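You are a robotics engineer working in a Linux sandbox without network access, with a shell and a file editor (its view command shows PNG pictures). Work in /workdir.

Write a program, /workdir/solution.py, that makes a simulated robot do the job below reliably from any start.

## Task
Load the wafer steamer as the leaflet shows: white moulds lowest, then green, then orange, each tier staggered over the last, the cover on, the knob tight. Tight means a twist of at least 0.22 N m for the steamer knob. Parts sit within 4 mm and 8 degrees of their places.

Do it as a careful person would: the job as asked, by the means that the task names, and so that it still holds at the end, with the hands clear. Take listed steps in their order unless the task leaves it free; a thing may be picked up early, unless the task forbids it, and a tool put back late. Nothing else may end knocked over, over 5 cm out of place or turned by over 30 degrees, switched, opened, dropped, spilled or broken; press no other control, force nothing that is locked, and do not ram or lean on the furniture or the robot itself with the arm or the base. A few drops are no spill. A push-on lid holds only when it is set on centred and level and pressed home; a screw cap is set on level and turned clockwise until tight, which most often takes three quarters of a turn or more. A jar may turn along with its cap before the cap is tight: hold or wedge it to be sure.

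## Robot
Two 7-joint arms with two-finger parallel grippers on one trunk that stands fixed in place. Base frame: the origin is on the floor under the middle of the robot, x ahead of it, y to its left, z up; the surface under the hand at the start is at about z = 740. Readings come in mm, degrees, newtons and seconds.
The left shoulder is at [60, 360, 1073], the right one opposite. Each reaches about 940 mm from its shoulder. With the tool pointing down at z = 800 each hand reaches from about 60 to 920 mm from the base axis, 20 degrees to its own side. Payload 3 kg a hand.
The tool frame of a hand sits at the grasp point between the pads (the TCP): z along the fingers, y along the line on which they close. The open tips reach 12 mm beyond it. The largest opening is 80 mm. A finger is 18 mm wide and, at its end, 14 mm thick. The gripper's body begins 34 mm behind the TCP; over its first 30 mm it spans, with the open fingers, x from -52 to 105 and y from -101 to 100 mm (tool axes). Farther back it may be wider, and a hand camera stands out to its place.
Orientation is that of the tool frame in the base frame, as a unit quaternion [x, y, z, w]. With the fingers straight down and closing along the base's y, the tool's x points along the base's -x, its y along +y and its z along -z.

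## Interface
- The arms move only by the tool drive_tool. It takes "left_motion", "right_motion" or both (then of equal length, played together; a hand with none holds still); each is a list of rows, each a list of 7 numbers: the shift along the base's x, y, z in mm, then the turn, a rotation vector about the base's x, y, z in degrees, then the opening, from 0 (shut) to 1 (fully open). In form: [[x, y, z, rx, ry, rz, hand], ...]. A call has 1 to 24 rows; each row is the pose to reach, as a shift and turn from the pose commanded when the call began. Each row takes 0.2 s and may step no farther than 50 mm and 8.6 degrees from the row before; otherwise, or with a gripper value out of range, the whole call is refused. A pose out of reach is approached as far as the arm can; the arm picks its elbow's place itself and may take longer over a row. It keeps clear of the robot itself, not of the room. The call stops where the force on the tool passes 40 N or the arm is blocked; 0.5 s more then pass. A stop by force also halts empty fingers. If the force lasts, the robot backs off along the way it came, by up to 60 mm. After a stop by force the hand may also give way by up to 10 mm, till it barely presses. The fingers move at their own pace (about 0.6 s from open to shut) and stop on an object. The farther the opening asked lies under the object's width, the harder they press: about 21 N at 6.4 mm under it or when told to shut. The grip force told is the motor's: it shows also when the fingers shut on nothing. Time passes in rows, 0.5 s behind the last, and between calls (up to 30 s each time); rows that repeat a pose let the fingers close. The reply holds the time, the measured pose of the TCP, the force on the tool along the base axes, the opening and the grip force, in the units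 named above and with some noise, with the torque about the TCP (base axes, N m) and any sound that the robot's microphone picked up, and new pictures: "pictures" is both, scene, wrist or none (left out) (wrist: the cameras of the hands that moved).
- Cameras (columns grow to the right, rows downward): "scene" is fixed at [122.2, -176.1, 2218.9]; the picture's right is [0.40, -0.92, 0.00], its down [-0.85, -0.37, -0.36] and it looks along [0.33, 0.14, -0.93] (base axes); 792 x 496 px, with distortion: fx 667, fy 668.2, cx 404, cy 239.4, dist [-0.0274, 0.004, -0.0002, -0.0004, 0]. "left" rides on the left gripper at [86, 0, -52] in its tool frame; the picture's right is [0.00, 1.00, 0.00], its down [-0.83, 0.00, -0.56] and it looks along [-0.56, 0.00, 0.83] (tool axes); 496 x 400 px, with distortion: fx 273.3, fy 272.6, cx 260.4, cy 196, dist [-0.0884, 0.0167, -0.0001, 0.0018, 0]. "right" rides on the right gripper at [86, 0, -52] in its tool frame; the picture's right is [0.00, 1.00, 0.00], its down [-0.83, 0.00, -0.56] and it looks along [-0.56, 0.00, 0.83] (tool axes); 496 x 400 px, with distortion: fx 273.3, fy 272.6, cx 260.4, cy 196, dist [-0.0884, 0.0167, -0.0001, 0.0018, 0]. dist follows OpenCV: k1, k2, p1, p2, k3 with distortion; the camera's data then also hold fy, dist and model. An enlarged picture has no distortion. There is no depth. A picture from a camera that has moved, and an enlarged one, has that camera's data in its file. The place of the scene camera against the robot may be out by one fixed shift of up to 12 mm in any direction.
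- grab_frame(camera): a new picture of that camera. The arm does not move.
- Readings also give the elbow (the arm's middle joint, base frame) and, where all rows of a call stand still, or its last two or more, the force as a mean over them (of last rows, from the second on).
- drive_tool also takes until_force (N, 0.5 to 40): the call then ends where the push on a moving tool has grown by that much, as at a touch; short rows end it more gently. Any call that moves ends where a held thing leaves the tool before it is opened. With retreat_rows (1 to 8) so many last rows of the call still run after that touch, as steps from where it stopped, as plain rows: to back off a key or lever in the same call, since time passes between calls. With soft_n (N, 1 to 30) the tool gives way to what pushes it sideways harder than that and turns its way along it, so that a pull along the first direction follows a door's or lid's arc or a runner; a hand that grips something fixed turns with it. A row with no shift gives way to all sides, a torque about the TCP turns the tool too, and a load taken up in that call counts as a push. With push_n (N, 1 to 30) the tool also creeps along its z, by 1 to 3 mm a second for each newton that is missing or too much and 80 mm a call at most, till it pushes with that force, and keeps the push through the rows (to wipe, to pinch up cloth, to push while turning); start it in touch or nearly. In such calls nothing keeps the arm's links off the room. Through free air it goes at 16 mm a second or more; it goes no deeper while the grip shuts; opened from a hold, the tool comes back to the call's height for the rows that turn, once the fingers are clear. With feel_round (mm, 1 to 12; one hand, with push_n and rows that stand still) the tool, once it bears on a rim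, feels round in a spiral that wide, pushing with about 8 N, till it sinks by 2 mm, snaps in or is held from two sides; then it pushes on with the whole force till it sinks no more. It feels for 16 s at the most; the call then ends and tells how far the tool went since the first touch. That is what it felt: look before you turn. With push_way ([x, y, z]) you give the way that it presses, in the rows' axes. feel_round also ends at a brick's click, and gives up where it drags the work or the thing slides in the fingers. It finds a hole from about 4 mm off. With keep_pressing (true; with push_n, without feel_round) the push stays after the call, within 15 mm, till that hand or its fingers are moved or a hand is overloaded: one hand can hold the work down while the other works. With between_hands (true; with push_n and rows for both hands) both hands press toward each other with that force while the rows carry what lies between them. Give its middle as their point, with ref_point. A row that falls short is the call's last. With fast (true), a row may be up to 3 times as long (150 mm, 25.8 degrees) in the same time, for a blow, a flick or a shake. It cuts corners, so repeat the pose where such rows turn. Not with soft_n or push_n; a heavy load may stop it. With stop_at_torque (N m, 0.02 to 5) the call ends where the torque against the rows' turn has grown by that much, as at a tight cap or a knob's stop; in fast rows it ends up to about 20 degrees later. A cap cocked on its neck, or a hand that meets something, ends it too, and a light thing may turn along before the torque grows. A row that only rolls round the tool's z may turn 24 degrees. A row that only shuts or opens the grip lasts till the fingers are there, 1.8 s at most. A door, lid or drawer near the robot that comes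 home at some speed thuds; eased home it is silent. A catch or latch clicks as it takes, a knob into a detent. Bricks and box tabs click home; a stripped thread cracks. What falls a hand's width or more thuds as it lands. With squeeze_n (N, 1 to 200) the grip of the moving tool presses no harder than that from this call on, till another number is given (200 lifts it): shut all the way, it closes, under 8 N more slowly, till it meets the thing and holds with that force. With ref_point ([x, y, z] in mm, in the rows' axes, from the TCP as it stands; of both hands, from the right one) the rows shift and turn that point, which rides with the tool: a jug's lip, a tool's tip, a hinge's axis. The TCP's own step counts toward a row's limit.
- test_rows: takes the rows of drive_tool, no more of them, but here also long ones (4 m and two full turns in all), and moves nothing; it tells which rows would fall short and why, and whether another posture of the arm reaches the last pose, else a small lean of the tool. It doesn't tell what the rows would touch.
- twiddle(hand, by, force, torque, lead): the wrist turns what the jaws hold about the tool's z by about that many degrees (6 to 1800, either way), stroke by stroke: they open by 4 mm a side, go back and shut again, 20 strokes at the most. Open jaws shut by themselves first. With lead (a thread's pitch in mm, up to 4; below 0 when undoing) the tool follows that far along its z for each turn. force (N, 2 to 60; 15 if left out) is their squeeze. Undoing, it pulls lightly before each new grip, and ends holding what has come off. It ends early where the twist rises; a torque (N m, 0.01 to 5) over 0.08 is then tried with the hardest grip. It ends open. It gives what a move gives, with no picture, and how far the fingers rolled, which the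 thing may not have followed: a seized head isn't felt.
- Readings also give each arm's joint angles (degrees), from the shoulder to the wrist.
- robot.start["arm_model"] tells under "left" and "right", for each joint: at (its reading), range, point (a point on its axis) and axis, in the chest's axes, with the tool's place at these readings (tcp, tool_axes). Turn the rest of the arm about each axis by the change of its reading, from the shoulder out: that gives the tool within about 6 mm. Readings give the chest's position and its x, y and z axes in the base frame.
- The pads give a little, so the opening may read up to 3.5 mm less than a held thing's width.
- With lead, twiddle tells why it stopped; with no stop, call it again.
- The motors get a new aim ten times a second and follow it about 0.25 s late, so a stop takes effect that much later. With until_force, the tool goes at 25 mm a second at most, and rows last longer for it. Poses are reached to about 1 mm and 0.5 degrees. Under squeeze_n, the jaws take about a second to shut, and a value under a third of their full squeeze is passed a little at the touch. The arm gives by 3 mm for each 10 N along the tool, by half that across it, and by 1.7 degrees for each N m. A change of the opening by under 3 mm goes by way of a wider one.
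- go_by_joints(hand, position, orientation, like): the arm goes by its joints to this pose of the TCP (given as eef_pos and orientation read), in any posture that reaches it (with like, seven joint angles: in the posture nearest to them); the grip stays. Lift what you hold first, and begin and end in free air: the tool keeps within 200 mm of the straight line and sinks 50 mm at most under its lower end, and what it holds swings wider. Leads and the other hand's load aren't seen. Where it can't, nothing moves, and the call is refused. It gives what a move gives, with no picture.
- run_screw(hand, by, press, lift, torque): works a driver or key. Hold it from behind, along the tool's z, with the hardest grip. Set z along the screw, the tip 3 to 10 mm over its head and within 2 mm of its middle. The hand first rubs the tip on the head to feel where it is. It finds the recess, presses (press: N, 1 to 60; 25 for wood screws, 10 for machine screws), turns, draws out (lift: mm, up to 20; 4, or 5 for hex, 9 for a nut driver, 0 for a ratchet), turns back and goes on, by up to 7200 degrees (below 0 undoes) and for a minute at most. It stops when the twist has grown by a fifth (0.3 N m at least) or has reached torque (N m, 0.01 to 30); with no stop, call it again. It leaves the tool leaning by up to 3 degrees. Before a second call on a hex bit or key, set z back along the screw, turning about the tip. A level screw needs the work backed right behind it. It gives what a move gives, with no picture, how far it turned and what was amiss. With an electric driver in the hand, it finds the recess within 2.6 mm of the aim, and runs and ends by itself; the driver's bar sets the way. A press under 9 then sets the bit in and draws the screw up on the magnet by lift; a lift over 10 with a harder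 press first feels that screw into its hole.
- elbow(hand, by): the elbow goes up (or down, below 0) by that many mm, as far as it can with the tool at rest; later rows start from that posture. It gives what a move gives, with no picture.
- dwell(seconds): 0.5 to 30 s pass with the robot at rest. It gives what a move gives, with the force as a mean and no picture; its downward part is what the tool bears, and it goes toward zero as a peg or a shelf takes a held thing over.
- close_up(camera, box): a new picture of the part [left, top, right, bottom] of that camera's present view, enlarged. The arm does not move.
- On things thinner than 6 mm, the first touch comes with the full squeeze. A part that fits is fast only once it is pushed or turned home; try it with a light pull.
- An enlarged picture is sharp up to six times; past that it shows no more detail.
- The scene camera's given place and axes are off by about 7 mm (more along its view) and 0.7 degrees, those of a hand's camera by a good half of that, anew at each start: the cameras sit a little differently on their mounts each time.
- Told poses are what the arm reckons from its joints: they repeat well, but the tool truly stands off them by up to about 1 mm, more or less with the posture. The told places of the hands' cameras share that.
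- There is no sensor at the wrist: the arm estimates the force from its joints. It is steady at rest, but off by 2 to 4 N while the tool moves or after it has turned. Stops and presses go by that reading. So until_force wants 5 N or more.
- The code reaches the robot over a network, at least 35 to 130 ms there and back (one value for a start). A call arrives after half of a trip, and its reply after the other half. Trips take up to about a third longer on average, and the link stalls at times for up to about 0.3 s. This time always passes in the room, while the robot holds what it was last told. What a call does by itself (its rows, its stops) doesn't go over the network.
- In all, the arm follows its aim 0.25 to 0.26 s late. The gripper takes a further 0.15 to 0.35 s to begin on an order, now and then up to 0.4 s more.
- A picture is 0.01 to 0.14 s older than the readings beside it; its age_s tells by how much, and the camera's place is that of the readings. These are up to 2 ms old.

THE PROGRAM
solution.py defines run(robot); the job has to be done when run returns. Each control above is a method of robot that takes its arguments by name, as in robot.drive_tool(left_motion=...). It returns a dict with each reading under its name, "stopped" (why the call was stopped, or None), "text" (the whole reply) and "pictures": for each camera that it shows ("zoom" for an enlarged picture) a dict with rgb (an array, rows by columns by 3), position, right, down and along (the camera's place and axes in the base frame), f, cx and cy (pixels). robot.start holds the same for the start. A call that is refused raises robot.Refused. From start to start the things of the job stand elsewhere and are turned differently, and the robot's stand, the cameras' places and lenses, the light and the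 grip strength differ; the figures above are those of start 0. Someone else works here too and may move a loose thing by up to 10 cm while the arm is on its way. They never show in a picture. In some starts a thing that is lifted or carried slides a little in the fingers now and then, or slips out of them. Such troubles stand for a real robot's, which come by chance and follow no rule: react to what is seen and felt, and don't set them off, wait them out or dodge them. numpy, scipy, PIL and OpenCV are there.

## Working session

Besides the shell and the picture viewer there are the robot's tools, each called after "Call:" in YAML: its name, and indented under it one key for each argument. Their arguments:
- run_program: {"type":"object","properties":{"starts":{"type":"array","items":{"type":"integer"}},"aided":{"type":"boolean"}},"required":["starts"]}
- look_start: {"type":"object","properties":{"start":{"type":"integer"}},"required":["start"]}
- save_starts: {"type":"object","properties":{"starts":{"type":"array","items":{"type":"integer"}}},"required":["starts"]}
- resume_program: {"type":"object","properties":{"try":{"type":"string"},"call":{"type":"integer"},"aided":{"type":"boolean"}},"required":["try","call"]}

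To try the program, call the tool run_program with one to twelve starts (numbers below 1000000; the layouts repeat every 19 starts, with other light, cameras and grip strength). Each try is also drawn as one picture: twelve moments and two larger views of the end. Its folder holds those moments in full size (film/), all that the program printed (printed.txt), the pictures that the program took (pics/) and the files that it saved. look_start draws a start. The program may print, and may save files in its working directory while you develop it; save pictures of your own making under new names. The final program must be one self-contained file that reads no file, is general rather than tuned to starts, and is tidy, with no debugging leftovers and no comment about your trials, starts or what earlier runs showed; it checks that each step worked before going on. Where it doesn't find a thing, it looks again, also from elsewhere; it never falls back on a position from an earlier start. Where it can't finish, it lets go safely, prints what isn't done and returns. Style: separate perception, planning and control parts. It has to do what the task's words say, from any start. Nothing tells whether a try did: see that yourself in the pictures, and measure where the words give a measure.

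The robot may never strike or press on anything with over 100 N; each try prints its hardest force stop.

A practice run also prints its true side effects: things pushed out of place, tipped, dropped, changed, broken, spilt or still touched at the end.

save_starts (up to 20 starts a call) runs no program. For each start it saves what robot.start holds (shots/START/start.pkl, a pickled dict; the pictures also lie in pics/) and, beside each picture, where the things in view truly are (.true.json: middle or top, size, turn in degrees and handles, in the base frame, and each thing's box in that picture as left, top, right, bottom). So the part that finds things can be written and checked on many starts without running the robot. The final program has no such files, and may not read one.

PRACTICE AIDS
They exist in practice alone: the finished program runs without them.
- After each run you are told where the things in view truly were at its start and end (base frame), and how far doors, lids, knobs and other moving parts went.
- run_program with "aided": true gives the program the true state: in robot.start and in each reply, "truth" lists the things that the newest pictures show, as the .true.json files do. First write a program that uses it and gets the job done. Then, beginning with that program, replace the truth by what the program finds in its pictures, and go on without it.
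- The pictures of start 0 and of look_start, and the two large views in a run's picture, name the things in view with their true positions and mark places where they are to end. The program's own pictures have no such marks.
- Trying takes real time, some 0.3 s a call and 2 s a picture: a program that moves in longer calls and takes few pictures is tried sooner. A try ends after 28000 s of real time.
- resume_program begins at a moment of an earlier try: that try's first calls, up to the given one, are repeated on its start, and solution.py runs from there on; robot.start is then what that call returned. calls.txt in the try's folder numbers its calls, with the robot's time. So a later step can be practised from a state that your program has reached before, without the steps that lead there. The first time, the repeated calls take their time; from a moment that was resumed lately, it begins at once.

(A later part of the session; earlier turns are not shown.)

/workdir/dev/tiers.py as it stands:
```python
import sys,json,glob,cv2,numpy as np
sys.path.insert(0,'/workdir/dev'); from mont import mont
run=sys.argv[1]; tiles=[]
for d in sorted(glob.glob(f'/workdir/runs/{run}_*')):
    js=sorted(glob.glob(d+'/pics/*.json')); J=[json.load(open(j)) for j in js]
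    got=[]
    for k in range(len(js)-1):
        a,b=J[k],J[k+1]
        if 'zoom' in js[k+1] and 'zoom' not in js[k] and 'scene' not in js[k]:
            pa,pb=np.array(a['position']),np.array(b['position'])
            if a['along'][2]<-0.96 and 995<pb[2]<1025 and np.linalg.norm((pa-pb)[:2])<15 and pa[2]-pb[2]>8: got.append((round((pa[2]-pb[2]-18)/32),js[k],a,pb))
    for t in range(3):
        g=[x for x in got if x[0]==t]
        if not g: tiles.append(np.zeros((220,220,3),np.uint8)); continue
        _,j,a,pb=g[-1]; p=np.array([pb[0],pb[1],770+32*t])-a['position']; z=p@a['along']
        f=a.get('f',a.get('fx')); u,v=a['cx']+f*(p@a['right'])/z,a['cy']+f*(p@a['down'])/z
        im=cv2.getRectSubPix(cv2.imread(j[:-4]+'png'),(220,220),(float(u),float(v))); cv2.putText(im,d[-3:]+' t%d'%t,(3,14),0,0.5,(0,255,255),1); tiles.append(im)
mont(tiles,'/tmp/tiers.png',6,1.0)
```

Call:
run_program:
  starts: [568,569,570,571,572,573,574,575,576,577]

```text
start 568: the program ran to its end; ended at 823 s after 338 calls; force stops 0; side effects: none; picture: runs/054_start568/film.png
truly, at the start (base frame, mm): steamer foot middle [710.0, 46.0, 810.0], turned 157.0 degrees; steamer leaf middle [484.0, 285.0, 756.0], turned -76.0 degrees; white sago mould middle [435.0, 27.0, 749.0], turned 19.0 degrees; white sago mould middle [471.0, -216.0, 749.0], turned -109.0 degrees; white sago mould middle [540.0, 85.0, 749.0], turned 138.0 degrees; steamer leaf middle [704.0, 270.0, 756.0], turned -25.0 degrees; green sago mould middle [431.0, -69.0, 749.0], turned 158.0 degrees; green sago mould middle [553.0, -28.0, 749.0], turned 140.0 degrees; green sago mould middle [538.0, -305.0, 749.0], turned 74.0 degrees; steamer leaf middle [608.0, 521.0, 756.0], turned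 -24.0 degrees; orange sago mould middle [639.0, -324.0, 749.0], turned -53.0 degrees; orange sago mould middle [559.0, -439.0, 749.0], turned 166.0 degrees; orange sago mould middle [432.0, -351.0, 749.0], turned -5.0 degrees; drip cover middle [714.0, -157.0, 751.0], turned 4.0 degrees; steamer knob middle [425.0, 147.0, 750.0], turned 55.0 degrees; leaflet middle [945.0, 64.0, 873.0], turned -94.0 degrees
truly, at the end (base frame, mm): steamer foot middle [708.0, 45.0, 810.0], turned 154.0 degrees; steamer leaf middle [696.0, 45.0, 806.0], turned -87.0 degrees; white sago mould middle [686.0, 1.0, 770.0], turned 5.0 degrees; white sago mould middle [758.0, 49.0, 770.0], turned -93.0 degrees; white sago mould middle [680.0, 87.0, 770.0], turned 164.0 degrees; steamer leaf middle [703.0, 34.0, 774.0], turned -26.0 degrees; green sago mould middle [658.0, 43.0, 802.0], turned 114.0 degrees; green sago mould middle [731.0, 91.0, 802.0], turned 147.0 degrees; green sago mould middle [736.0, 5.0, 802.0], turned 51.0 degrees; steamer leaf middle [703.0, 34.0, 838.0], turned -26.0 degrees; orange sago mould middle [759.0, 50.0, 834.0], turned 32.0 degrees; orange sago mould middle [680.0, 86.0, 834.0], turned -29.0 degrees; drip cover middle [708.0, 45.0, 859.0], turned -1.0 degrees; steamer knob middle [708.0, 45.0, 880.0], turned 13.0 degrees
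The knob went 22 degrees past the cover; its last twist read 0.39 N m.
The steamer is loaded and its knob is tight.

start 569: the program ran to its end; ended at 871 s after 357 calls; force stops 0; side effects: none; picture: runs/054_start569/film.png
truly, at the start (base frame, mm): steamer foot middle [632.0, 25.0, 810.0], turned -87.0 degrees; steamer leaf middle [538.0, 248.0, 756.0], turned -80.0 degrees; white sago mould middle [776.0, 96.0, 749.0], turned 45.0 degrees; white sago mould middle [601.0, -216.0, 749.0], turned 100.0 degrees; white sago mould middle [501.0, -272.0, 749.0], turned -79.0 degrees; steamer leaf middle [734.0, 264.0, 756.0], turned -36.0 degrees; green sago mould middle [476.0, -62.0, 749.0], turned 6.0 degrees; green sago mould middle [604.0, -127.0, 749.0], turned -85.0 degrees; green sago mould middle [692.0, -372.0, 749.0], turned -110.0 degrees; steamer leaf middle [629.0, 475.0, 756.0], turned 169.0 degrees; orange sago mould middle [638.0, -468.0, 749.0], turned 27.0 degrees; orange sago mould middle [502.0, -424.0, 749.0], turned -118.0 degrees; orange sago mould middle [577.0, -340.0, 749.0], turned -83.0 degrees; drip cover middle [755.0, -178.0, 751.0], turned -86.0 degrees; steamer knob middle [490.0, 35.0, 750.0], turned -32.0 degrees; leaflet middle [967.0, 148.0, 873.0], turned -93.0 degrees
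truly, at the end (base frame, mm): steamer foot middle [626.0, 29.0, 810.0], turned -93.0 degrees; steamer leaf middle [613.0, 29.0, 806.0], turned -94.0 degrees; white sago mould middle [676.0, 26.0, 770.0], turned 19.0 degrees; white sago mould middle [604.0, 74.0, 770.0], turned 144.0 degrees; white sago mould middle [598.0, -13.0, 770.0], turned -44.0 degrees; steamer leaf middle [619.0, 18.0, 774.0], turned -33.0 degrees; green sago mould middle [577.0, 31.0, 802.0], turned -40.0 degrees; green sago mould middle [654.0, 71.0, 802.0], turned -91.0 degrees; green sago mould middle [647.0, -16.0, 802.0], turned -116.0 degrees; steamer leaf middle [620.0, 40.0, 838.0], turned -153.0 degrees; orange sago mould middle [675.0, 27.0, 834.0], turned -121.0 degrees; orange sago mould middle [599.0, -12.0, 834.0], turned -159.0 degrees; drip cover middle [626.0, 29.0, 859.0], turned -86.0 degrees; steamer knob middle [626.0, 29.0, 880.0], turned -69.0 degrees
leaf 3: the leaf left the fingers
The knob went 22 degrees past the cover; its last twist read 0.28 N m.
The steamer is loaded and its knob is tight.

start 570: the program ran to its end; ended at 818 s after 340 calls; force stops 0; side effects: none; picture: runs/054_start570/film.png
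truly, at the start (base frame, mm): steamer foot middle [686.0, -14.0, 810.0], turned 162.0 degrees; steamer leaf middle [513.0, 178.0, 756.0], turned 170.0 degrees; white sago mould middle [540.0, -9.0, 749.0], turned 2.0 degrees; white sago mould middle [706.0, -394.0, 749.0], turned 3.0 degrees; white sago mould middle [474.0, -316.0, 749.0], turned -93.0 degrees; steamer leaf middle [724.0, 195.0, 756.0], turned -47.0 degrees; green sago mould middle [495.0, -103.0, 749.0], turned -178.0 degrees; green sago mould middle [589.0, -181.0, 749.0], turned -89.0 degrees; green sago mould middle [665.0, -495.0, 749.0], turned -113.0 degrees; steamer leaf middle [680.0, 469.0, 756.0], turned 17.0 degrees; orange sago mould middle [561.0, -287.0, 749.0], turned 53.0 degrees; orange sago mould middle [507.0, -412.0, 749.0], turned -97.0 degrees; orange sago mould middle [563.0, -552.0, 749.0], turned 130.0 degrees; drip cover middle [727.0, -209.0, 751.0], turned -92.0 degrees; steamer knob middle [463.0, -31.0, 750.0], turned 90.0 degrees; leaflet middle [972.0, 56.0, 873.0], turned -99.0 degrees
truly, at the end (base frame, mm): steamer foot middle [689.0, -12.0, 810.0], turned 156.0 degrees; steamer leaf middle [684.0, -23.0, 774.0], turned -24.0 degrees; white sago mould middle [739.0, -7.0, 770.0], turned -34.0 degrees; white sago mould middle [660.0, 30.0, 770.0], turned 27.0 degrees; white sago mould middle [668.0, -58.0, 770.0], turned -168.0 degrees; steamer leaf middle [677.0, -14.0, 806.0], turned -83.0 degrees; green sago mould middle [640.0, -18.0, 802.0], turned -133.0 degrees; green sago mould middle [710.0, 33.0, 802.0], turned -84.0 degrees; green sago mould middle [720.0, -53.0, 802.0], turned -119.0 degrees; steamer leaf middle [684.0, -23.0, 838.0], turned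 -24.0 degrees; drip cover middle [689.0, -12.0, 859.0], turned -97.0 degrees; steamer knob middle [689.0, -12.0, 880.0], turned 50.0 degrees
The knob went 22 degrees past the cover; its last twist read 0.52 N m.
The steamer is loaded and its knob is tight.

start 571: the program ran to its end; ended at 893 s after 354 calls; force stops 0; side effects: none; picture: runs/054_start571/film.png
truly, at the start (base frame, mm): steamer foot middle [586.0, -61.0, 810.0], turned -100.0 degrees; steamer leaf middle [487.0, 144.0, 756.0], turned -80.0 degrees; white sago mould middle [442.0, -2.0, 749.0], turned 127.0 degrees; white sago mould middle [747.0, -454.0, 749.0], turned 69.0 degrees; white sago mould middle [438.0, -279.0, 749.0], turned -128.0 degrees; steamer leaf middle [681.0, 160.0, 756.0], turned -46.0 degrees; green sago mould middle [428.0, -191.0, 749.0], turned -81.0 degrees; green sago mould middle [539.0, -190.0, 749.0], turned -73.0 degrees; green sago mould middle [616.0, -572.0, 749.0], turned 77.0 degrees; steamer leaf middle [527.0, 416.0, 756.0], turned 155.0 degrees; orange sago mould middle [639.0, -430.0, 749.0], turned -146.0 degrees; orange sago mould middle [536.0, -541.0, 749.0], turned 163.0 degrees; orange sago mould middle [443.0, -419.0, 749.0], turned -131.0 degrees; drip cover middle [693.0, -254.0, 751.0], turned -92.0 degrees; steamer knob middle [729.0, -94.0, 750.0], turned -130.0 degrees
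truly, at the end (base frame, mm): steamer foot middle [590.0, -62.0, 810.0], turned -103.0 degrees; steamer leaf middle [581.0, -71.0, 774.0], turned -43.0 degrees; white sago mould middle [575.0, -13.0, 770.0], turned 143.0 degrees; white sago mould middle [639.0, -73.0, 770.0], turned 65.0 degrees; white sago mould middle [555.0, -99.0, 770.0], turned -81.0 degrees; steamer leaf middle [578.0, -59.0, 806.0], turned -102.0 degrees; green sago mould middle [541.0, -52.0, 802.0], turned -82.0 degrees; green sago mould middle [624.0, -25.0, 802.0], turned -85.0 degrees; green sago mould middle [606.0, -110.0, 802.0], turned 73.0 degrees; steamer leaf middle [587.0, -50.0, 838.0], turned -163.0 degrees; orange sago mould middle [639.0, -73.0, 834.0], turned -134.0 degrees; drip cover middle [590.0, -62.0, 859.0], turned -97.0 degrees; steamer knob middle [590.0, -62.0, 880.0], turned -159.0 degrees
The knob went 22 degrees past the cover; its last twist read 0.46 N m.
The steamer is loaded and its knob is tight.

start 572: the program ran to its end; ended at 829 s after 359 calls; force stops 0; side effects: none; picture: runs/054_start572/film.png
truly, at the start (base frame, mm): steamer foot middle [605.0, 150.0, 810.0], turned -90.0 degrees; steamer leaf middle [484.0, 329.0, 756.0], turned -82.0 degrees; white sago mould middle [448.0, 106.0, 749.0], turned -115.0 degrees; white sago mould middle [679.0, -192.0, 749.0], turned 78.0 degrees; white sago mould middle [474.0, -148.0, 749.0], turned -93.0 degrees; steamer leaf middle [671.0, 346.0, 756.0], turned -45.0 degrees; green sago mould middle [499.0, -245.0, 749.0], turned 98.0 degrees; green sago mould middle [731.0, 113.0, 749.0], turned 57.0 degrees; green sago mould middle [396.0, -249.0, 749.0], turned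 -134.0 degrees; steamer leaf middle [607.0, 610.0, 756.0], turned -28.0 degrees; orange sago mould middle [493.0, 6.0, 749.0], turned 16.0 degrees; orange sago mould middle [746.0, -277.0, 749.0], turned -63.0 degrees; orange sago mould middle [528.0, -330.0, 749.0], turned 90.0 degrees; drip cover middle [666.0, -46.0, 751.0], turned -87.0 degrees; steamer knob middle [461.0, 200.0, 750.0], turned -129.0 degrees; leaflet middle [914.0, 146.0, 873.0], turned -98.0 degrees
truly, at the end (base frame, mm): steamer foot middle [612.0, 150.0, 810.0], turned -91.0 degrees; steamer leaf middle [600.0, 150.0, 806.0], turned -92.0 degrees; white sago mould middle [588.0, 194.0, 770.0], turned -76.0 degrees; white sago mould middle [585.0, 107.0, 770.0], turned -154.0 degrees; white sago mould middle [663.0, 148.0, 770.0], turned -94.0 degrees; steamer leaf middle [605.0, 139.0, 774.0], turned -32.0 degrees; green sago mould middle [636.0, 105.0, 802.0], turned 103.0 degrees; green sago mould middle [639.0, 191.0, 802.0], turned 63.0 degrees; green sago mould middle [563.0, 152.0, 802.0], turned -128.0 degrees; steamer leaf middle [606.0, 139.0, 838.0], turned -32.0 degrees; orange sago mould middle [587.0, 108.0, 834.0], turned -85.0 degrees; orange sago mould middle [589.0, 195.0, 834.0], turned -65.0 degrees; drip cover middle [612.0, 150.0, 859.0], turned -89.0 degrees; steamer knob middle [612.0, 150.0, 880.0], turned -165.0 degrees
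The knob went 17 degrees past the cover; its last twist read 0.37 N m.
The steamer is loaded and its knob is tight.

start 573: the program ran to its end; ended at 949 s after 413 calls; force stops 0; side effects: none; picture: runs/054_start573/film.png
truly, at the start (base frame, mm): steamer foot middle [805.0, 136.0, 810.0], turned 13.0 degrees; steamer leaf middle [598.0, 310.0, 756.0], turned -85.0 degrees; white sago mould middle [521.0, 23.0, 749.0], turned -172.0 degrees; white sago mould middle [545.0, -376.0, 749.0], turned -179.0 degrees; white sago mould middle [671.0, -256.0, 749.0], turned 17.0 degrees; steamer leaf middle [796.0, 369.0, 756.0], turned 86.0 degrees; green sago mould middle [548.0, -90.0, 749.0], turned 64.0 degrees; green sago mould middle [613.0, 0.0, 749.0], turned -5.0 degrees; green sago mould middle [824.0, -281.0, 749.0], turned 144.0 degrees; steamer leaf middle [812.0, 632.0, 756.0], turned -62.0 degrees; orange sago mould middle [608.0, -175.0, 749.0], turned 8.0 degrees; orange sago mould middle [574.0, -253.0, 749.0], turned -79.0 degrees; orange sago mould middle [630.0, -82.0, 749.0], turned 179.0 degrees; drip cover middle [778.0, -56.0, 751.0], turned -90.0 degrees; steamer knob middle [683.0, 147.0, 750.0], turned 120.0 degrees
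truly, at the end (base frame, mm): steamer foot middle [779.0, 144.0, 810.0], turned 5.0 degrees; steamer leaf middle [768.0, 149.0, 806.0], turned -115.0 degrees; white sago mould middle [825.0, 121.0, 770.0], turned 180.0 degrees; white sago mould middle [739.0, 116.0, 770.0], turned 84.0 degrees; steamer leaf middle [791.0, 138.0, 774.0], turned 64.0 degrees; green sago mould middle [734.0, 165.0, 802.0], turned 52.0 degrees; green sago mould middle [784.0, 94.0, 802.0], turned 120.0 degrees; steamer leaf middle [769.0, 136.0, 838.0], turned -56.0 degrees; drip cover middle [779.0, 144.0, 859.0], turned -108.0 degrees; steamer knob middle [779.0, 144.0, 880.0], turned 82.0 degrees
white mould 1: a part or its place is out of reach
white mould 2: the mould left the fingers
green mould 1: the fingers missed the mould
The knob went 20 degrees past the cover; its last twist read 0.25 N m.
The steamer is loaded and its knob is tight.

start 574: the program ran to its end; ended at 952 s after 396 calls; force stops 0; side effects: none; picture: runs/054_start574/film.png
truly, at the start (base frame, mm): steamer foot middle [666.0, 103.0, 810.0], turned -94.0 degrees; steamer leaf middle [538.0, 318.0, 756.0], turned 1.0 degrees; white sago mould middle [538.0, 38.0, 749.0], turned 63.0 degrees; white sago mould middle [567.0, -196.0, 749.0], turned -104.0 degrees; white sago mould middle [476.0, -213.0, 749.0], turned 73.0 degrees; steamer leaf middle [742.0, 317.0, 756.0], turned -56.0 degrees; green sago mould middle [494.0, -95.0, 749.0], turned -96.0 degrees; green sago mould middle [572.0, -62.0, 749.0], turned -167.0 degrees; green sago mould middle [766.0, -307.0, 749.0], turned -164.0 degrees; steamer leaf middle [562.0, 541.0, 756.0], turned 117.0 degrees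; orange sago mould middle [545.0, -380.0, 749.0], turned -142.0 degrees; orange sago mould middle [655.0, -279.0, 749.0], turned 30.0 degrees; orange sago mould middle [662.0, -373.0, 749.0], turned -62.0 degrees; drip cover middle [735.0, -77.0, 751.0], turned -87.0 degrees; steamer knob middle [498.0, 175.0, 750.0], turned 11.0 degrees
truly, at the end (base frame, mm): steamer foot middle [658.0, 102.0, 810.0], turned -100.0 degrees; steamer leaf middle [650.0, 92.0, 774.0], turned -40.0 degrees; white sago mould middle [706.0, 93.0, 770.0], turned 57.0 degrees; white sago mould middle [626.0, 63.0, 770.0], turned -49.0 degrees; white sago mould middle [641.0, 149.0, 770.0], turned 121.0 degrees; steamer leaf middle [646.0, 104.0, 806.0], turned -100.0 degrees; green sago mould middle [674.0, 54.0, 802.0], turned -144.0 degrees; green sago mould middle [689.0, 140.0, 802.0], turned -173.0 degrees; green sago mould middle [609.0, 111.0, 802.0], turned -170.0 degrees; steamer leaf middle [670.0, 99.0, 838.0], turned 80.0 degrees; drip cover middle [658.0, 102.0, 859.0], turned -93.0 degrees; steamer knob middle [658.0, 102.0, 880.0], turned -32.0 degrees
green mould 2: the mould left the fingers
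cover: the cover left the fingers
The knob went 22 degrees past the cover; its last twist read 0.55 N m.
The steamer is loaded and its knob is tight.

start 575: the program ran to its end; ended at 917 s after 369 calls; force stops 0; side effects: none; picture: runs/054_start575/film.png
truly, at the start (base frame, mm): steamer foot middle [553.0, 90.0, 810.0], turned -2.0 degrees; steamer leaf middle [445.0, 322.0, 756.0], turned -92.0 degrees; white sago mould middle [372.0, -49.0, 749.0], turned -89.0 degrees; white sago mould middle [692.0, -252.0, 749.0], turned -151.0 degrees; white sago mould middle [391.0, -162.0, 749.0], turned -37.0 degrees; steamer leaf middle [657.0, 292.0, 756.0], turned -49.0 degrees; green sago mould middle [480.0, -180.0, 749.0], turned -148.0 degrees; green sago mould middle [508.0, -55.0, 749.0], turned 4.0 degrees; green sago mould middle [605.0, -253.0, 749.0], turned -87.0 degrees; steamer leaf middle [602.0, 530.0, 756.0], turned -39.0 degrees; orange sago mould middle [471.0, -299.0, 749.0], turned -139.0 degrees; orange sago mould middle [379.0, -363.0, 749.0], turned -99.0 degrees; orange sago mould middle [593.0, -389.0, 749.0], turned -41.0 degrees; drip cover middle [662.0, -92.0, 751.0], turned -85.0 degrees; steamer knob middle [444.0, 137.0, 750.0], turned -176.0 degrees; leaflet middle [885.0, 128.0, 873.0], turned -90.0 degrees
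truly, at the end (base frame, mm): steamer foot middle [552.0, 89.0, 810.0], turned -5.0 degrees; steamer leaf middle [542.0, 96.0, 774.0], turned -125.0 degrees; white sago mould middle [547.0, 39.0, 770.0], turned -91.0 degrees; white sago mould middle [511.0, 119.0, 770.0], turned -93.0 degrees; white sago mould middle [598.0, 109.0, 770.0], turned -40.0 degrees; steamer leaf middle [540.0, 84.0, 806.0], turned -65.0 degrees; green sago mould middle [556.0, 139.0, 802.0], turned -141.0 degrees; green sago mould middle [506.0, 68.0, 802.0], turned 1.0 degrees; green sago mould middle [593.0, 59.0, 802.0], turned -90.0 degrees; steamer leaf middle [550.0, 76.0, 838.0], turned -5.0 degrees; orange sago mould middle [510.0, 118.0, 834.0], turned 101.0 degrees; orange sago mould middle [546.0, 39.0, 834.0], turned -87.0 degrees; orange sago mould middle [597.0, 109.0, 834.0], turned -43.0 degrees; drip cover middle [552.0, 89.0, 859.0], turned -88.0 degrees; steamer knob middle [552.0, 89.0, 880.0], turned 161.0 degrees
orange mould 2: the mould left the fingers
The knob went 23 degrees past the cover; its last twist read 0.38 N m.
The steamer is loaded and its knob is tight.

start 576: the program ran to its end; ended at 842 s after 351 calls; force stops 0; side effects: none; picture: runs/054_start576/film.png
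truly, at the start (base frame, mm): steamer foot middle [601.0, 40.0, 810.0], turned -109.0 degrees; steamer leaf middle [453.0, 256.0, 756.0], turned -136.0 degrees; white sago mould middle [446.0, -127.0, 749.0], turned 106.0 degrees; white sago mould middle [630.0, -303.0, 749.0], turned 30.0 degrees; white sago mould middle [532.0, -104.0, 749.0], turned 169.0 degrees; steamer leaf middle [677.0, 257.0, 756.0], turned -57.0 degrees; green sago mould middle [458.0, -2.0, 749.0], turned -16.0 degrees; green sago mould middle [472.0, -241.0, 749.0], turned 117.0 degrees; green sago mould middle [454.0, -440.0, 749.0], turned -110.0 degrees; steamer leaf middle [549.0, 473.0, 756.0], turned 178.0 degrees; orange sago mould middle [768.0, 28.0, 749.0], turned 91.0 degrees; orange sago mould middle [476.0, -354.0, 749.0], turned 115.0 degrees; orange sago mould middle [671.0, -433.0, 749.0], turned -3.0 degrees; drip cover middle [686.0, -162.0, 751.0], turned -93.0 degrees; steamer knob middle [435.0, 72.0, 750.0], turned -141.0 degrees; leaflet middle [939.0, 49.0, 873.0], turned -84.0 degrees
truly, at the end (base frame, mm): steamer foot middle [603.0, 38.0, 810.0], turned -112.0 degrees; steamer leaf middle [592.0, 42.0, 806.0], turned -112.0 degrees; white sago mould middle [564.0, 6.0, 770.0], turned 99.0 degrees; white sago mould middle [597.0, 88.0, 770.0], turned 63.0 degrees; white sago mould middle [649.0, 19.0, 770.0], turned 166.0 degrees; steamer leaf middle [593.0, 30.0, 774.0], turned -52.0 degrees; green sago mould middle [557.0, 56.0, 802.0], turned 61.0 degrees; green sago mould middle [643.0, 68.0, 802.0], turned 110.0 degrees; green sago mould middle [611.0, -13.0, 802.0], turned -123.0 degrees; steamer leaf middle [601.0, 50.0, 838.0], turned -172.0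 degrees; orange sago mould middle [650.0, 19.0, 834.0], turned 48.0 degrees; orange sago mould middle [564.0, 6.0, 834.0], turned 134.0 degrees; orange sago mould middle [596.0, 86.0, 834.0], turned -6.0 degrees; drip cover middle [603.0, 37.0, 859.0], turned -96.0 degrees; steamer knob middle [603.0, 38.0, 880.0], turned -177.0 degrees
leaf 2: the leaf is no longer where it was
The knob went 22 degrees past the cover; its last twist read 0.31 N m.
The steamer is loaded and its knob is tight.

start 577: the program ran to its end; ended at 944 s after 409 calls; force stops 0; side effects: none; picture: runs/054_start577/film.png
truly, at the start (base frame, mm): steamer foot middle [658.0, 108.0, 810.0], turned 1.0 degrees; steamer leaf middle [458.0, 314.0, 756.0], turned -90.0 degrees; white sago mould middle [449.0, 167.0, 749.0], turned -63.0 degrees; white sago mould middle [522.0, -407.0, 749.0], turned 54.0 degrees; white sago mould middle [464.0, -252.0, 749.0], turned -96.0 degrees; steamer leaf middle [671.0, 296.0, 756.0], turned -45.0 degrees; green sago mould middle [799.0, -312.0, 749.0], turned -6.0 degrees; green sago mould middle [517.0, 44.0, 749.0], turned 32.0 degrees; green sago mould middle [545.0, -113.0, 749.0], turned 81.0 degrees; steamer leaf middle [577.0, 549.0, 756.0], turned -68.0 degrees; orange sago mould middle [449.0, -52.0, 749.0], turned -174.0 degrees; orange sago mould middle [437.0, -389.0, 749.0], turned -9.0 degrees; orange sago mould middle [579.0, -306.0, 749.0], turned -106.0 degrees; drip cover middle [717.0, -73.0, 751.0], turned -92.0 degrees; steamer knob middle [445.0, 71.0, 750.0], turned 99.0 degrees
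truly, at the end (base frame, mm): steamer foot middle [663.0, 113.0, 810.0], turned -15.0 degrees; steamer leaf middle [654.0, 121.0, 806.0], turned -135.0 degrees; white sago mould middle [677.0, 161.0, 770.0], turned -14.0 degrees; white sago mould middle [614.0, 100.0, 770.0], turned -158.0 degrees; white sago mould middle [698.0, 76.0, 770.0], turned -121.0 degrees; steamer leaf middle [651.0, 109.0, 774.0], turned -75.0 degrees; green sago mould middle [627.0, 148.0, 802.0], turned -22.0 degrees; green sago mould middle [651.0, 64.0, 802.0], turned -24.0 degrees; green sago mould middle [712.0, 126.0, 802.0], turned 65.0 degrees; steamer leaf middle [651.0, 109.0, 838.0], turned -75.0 degrees; orange sago mould middle [676.0, 160.0, 834.0], turned -120.0 degrees; orange sago mould middle [698.0, 78.0, 834.0], turned -55.0 degrees; orange sago mould middle [614.0, 99.0, 834.0], turned -112.0 degrees; drip cover middle [663.0, 112.0, 859.0], turned -109.0 degrees; steamer knob middle [663.0, 113.0, 880.0], turned 52.0 degrees
leaf 2: the leaf stays askew on the rod
The knob went 27 degrees past the cover; its last twist read 0.44 N m.
The steamer is loaded and its knob is tight.
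```

```bash
cd /workdir && cmp solution.py solution_v054.py && echo same && wc solution.py && python3 dev/tiers.py 054 && ls -la /tmp/tiers.png
```

```text
same
  2268  12331 111025 solution.py
-rw-r--r-- 1 agent agent 2049548 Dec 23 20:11 /tmp/tiers.png
```

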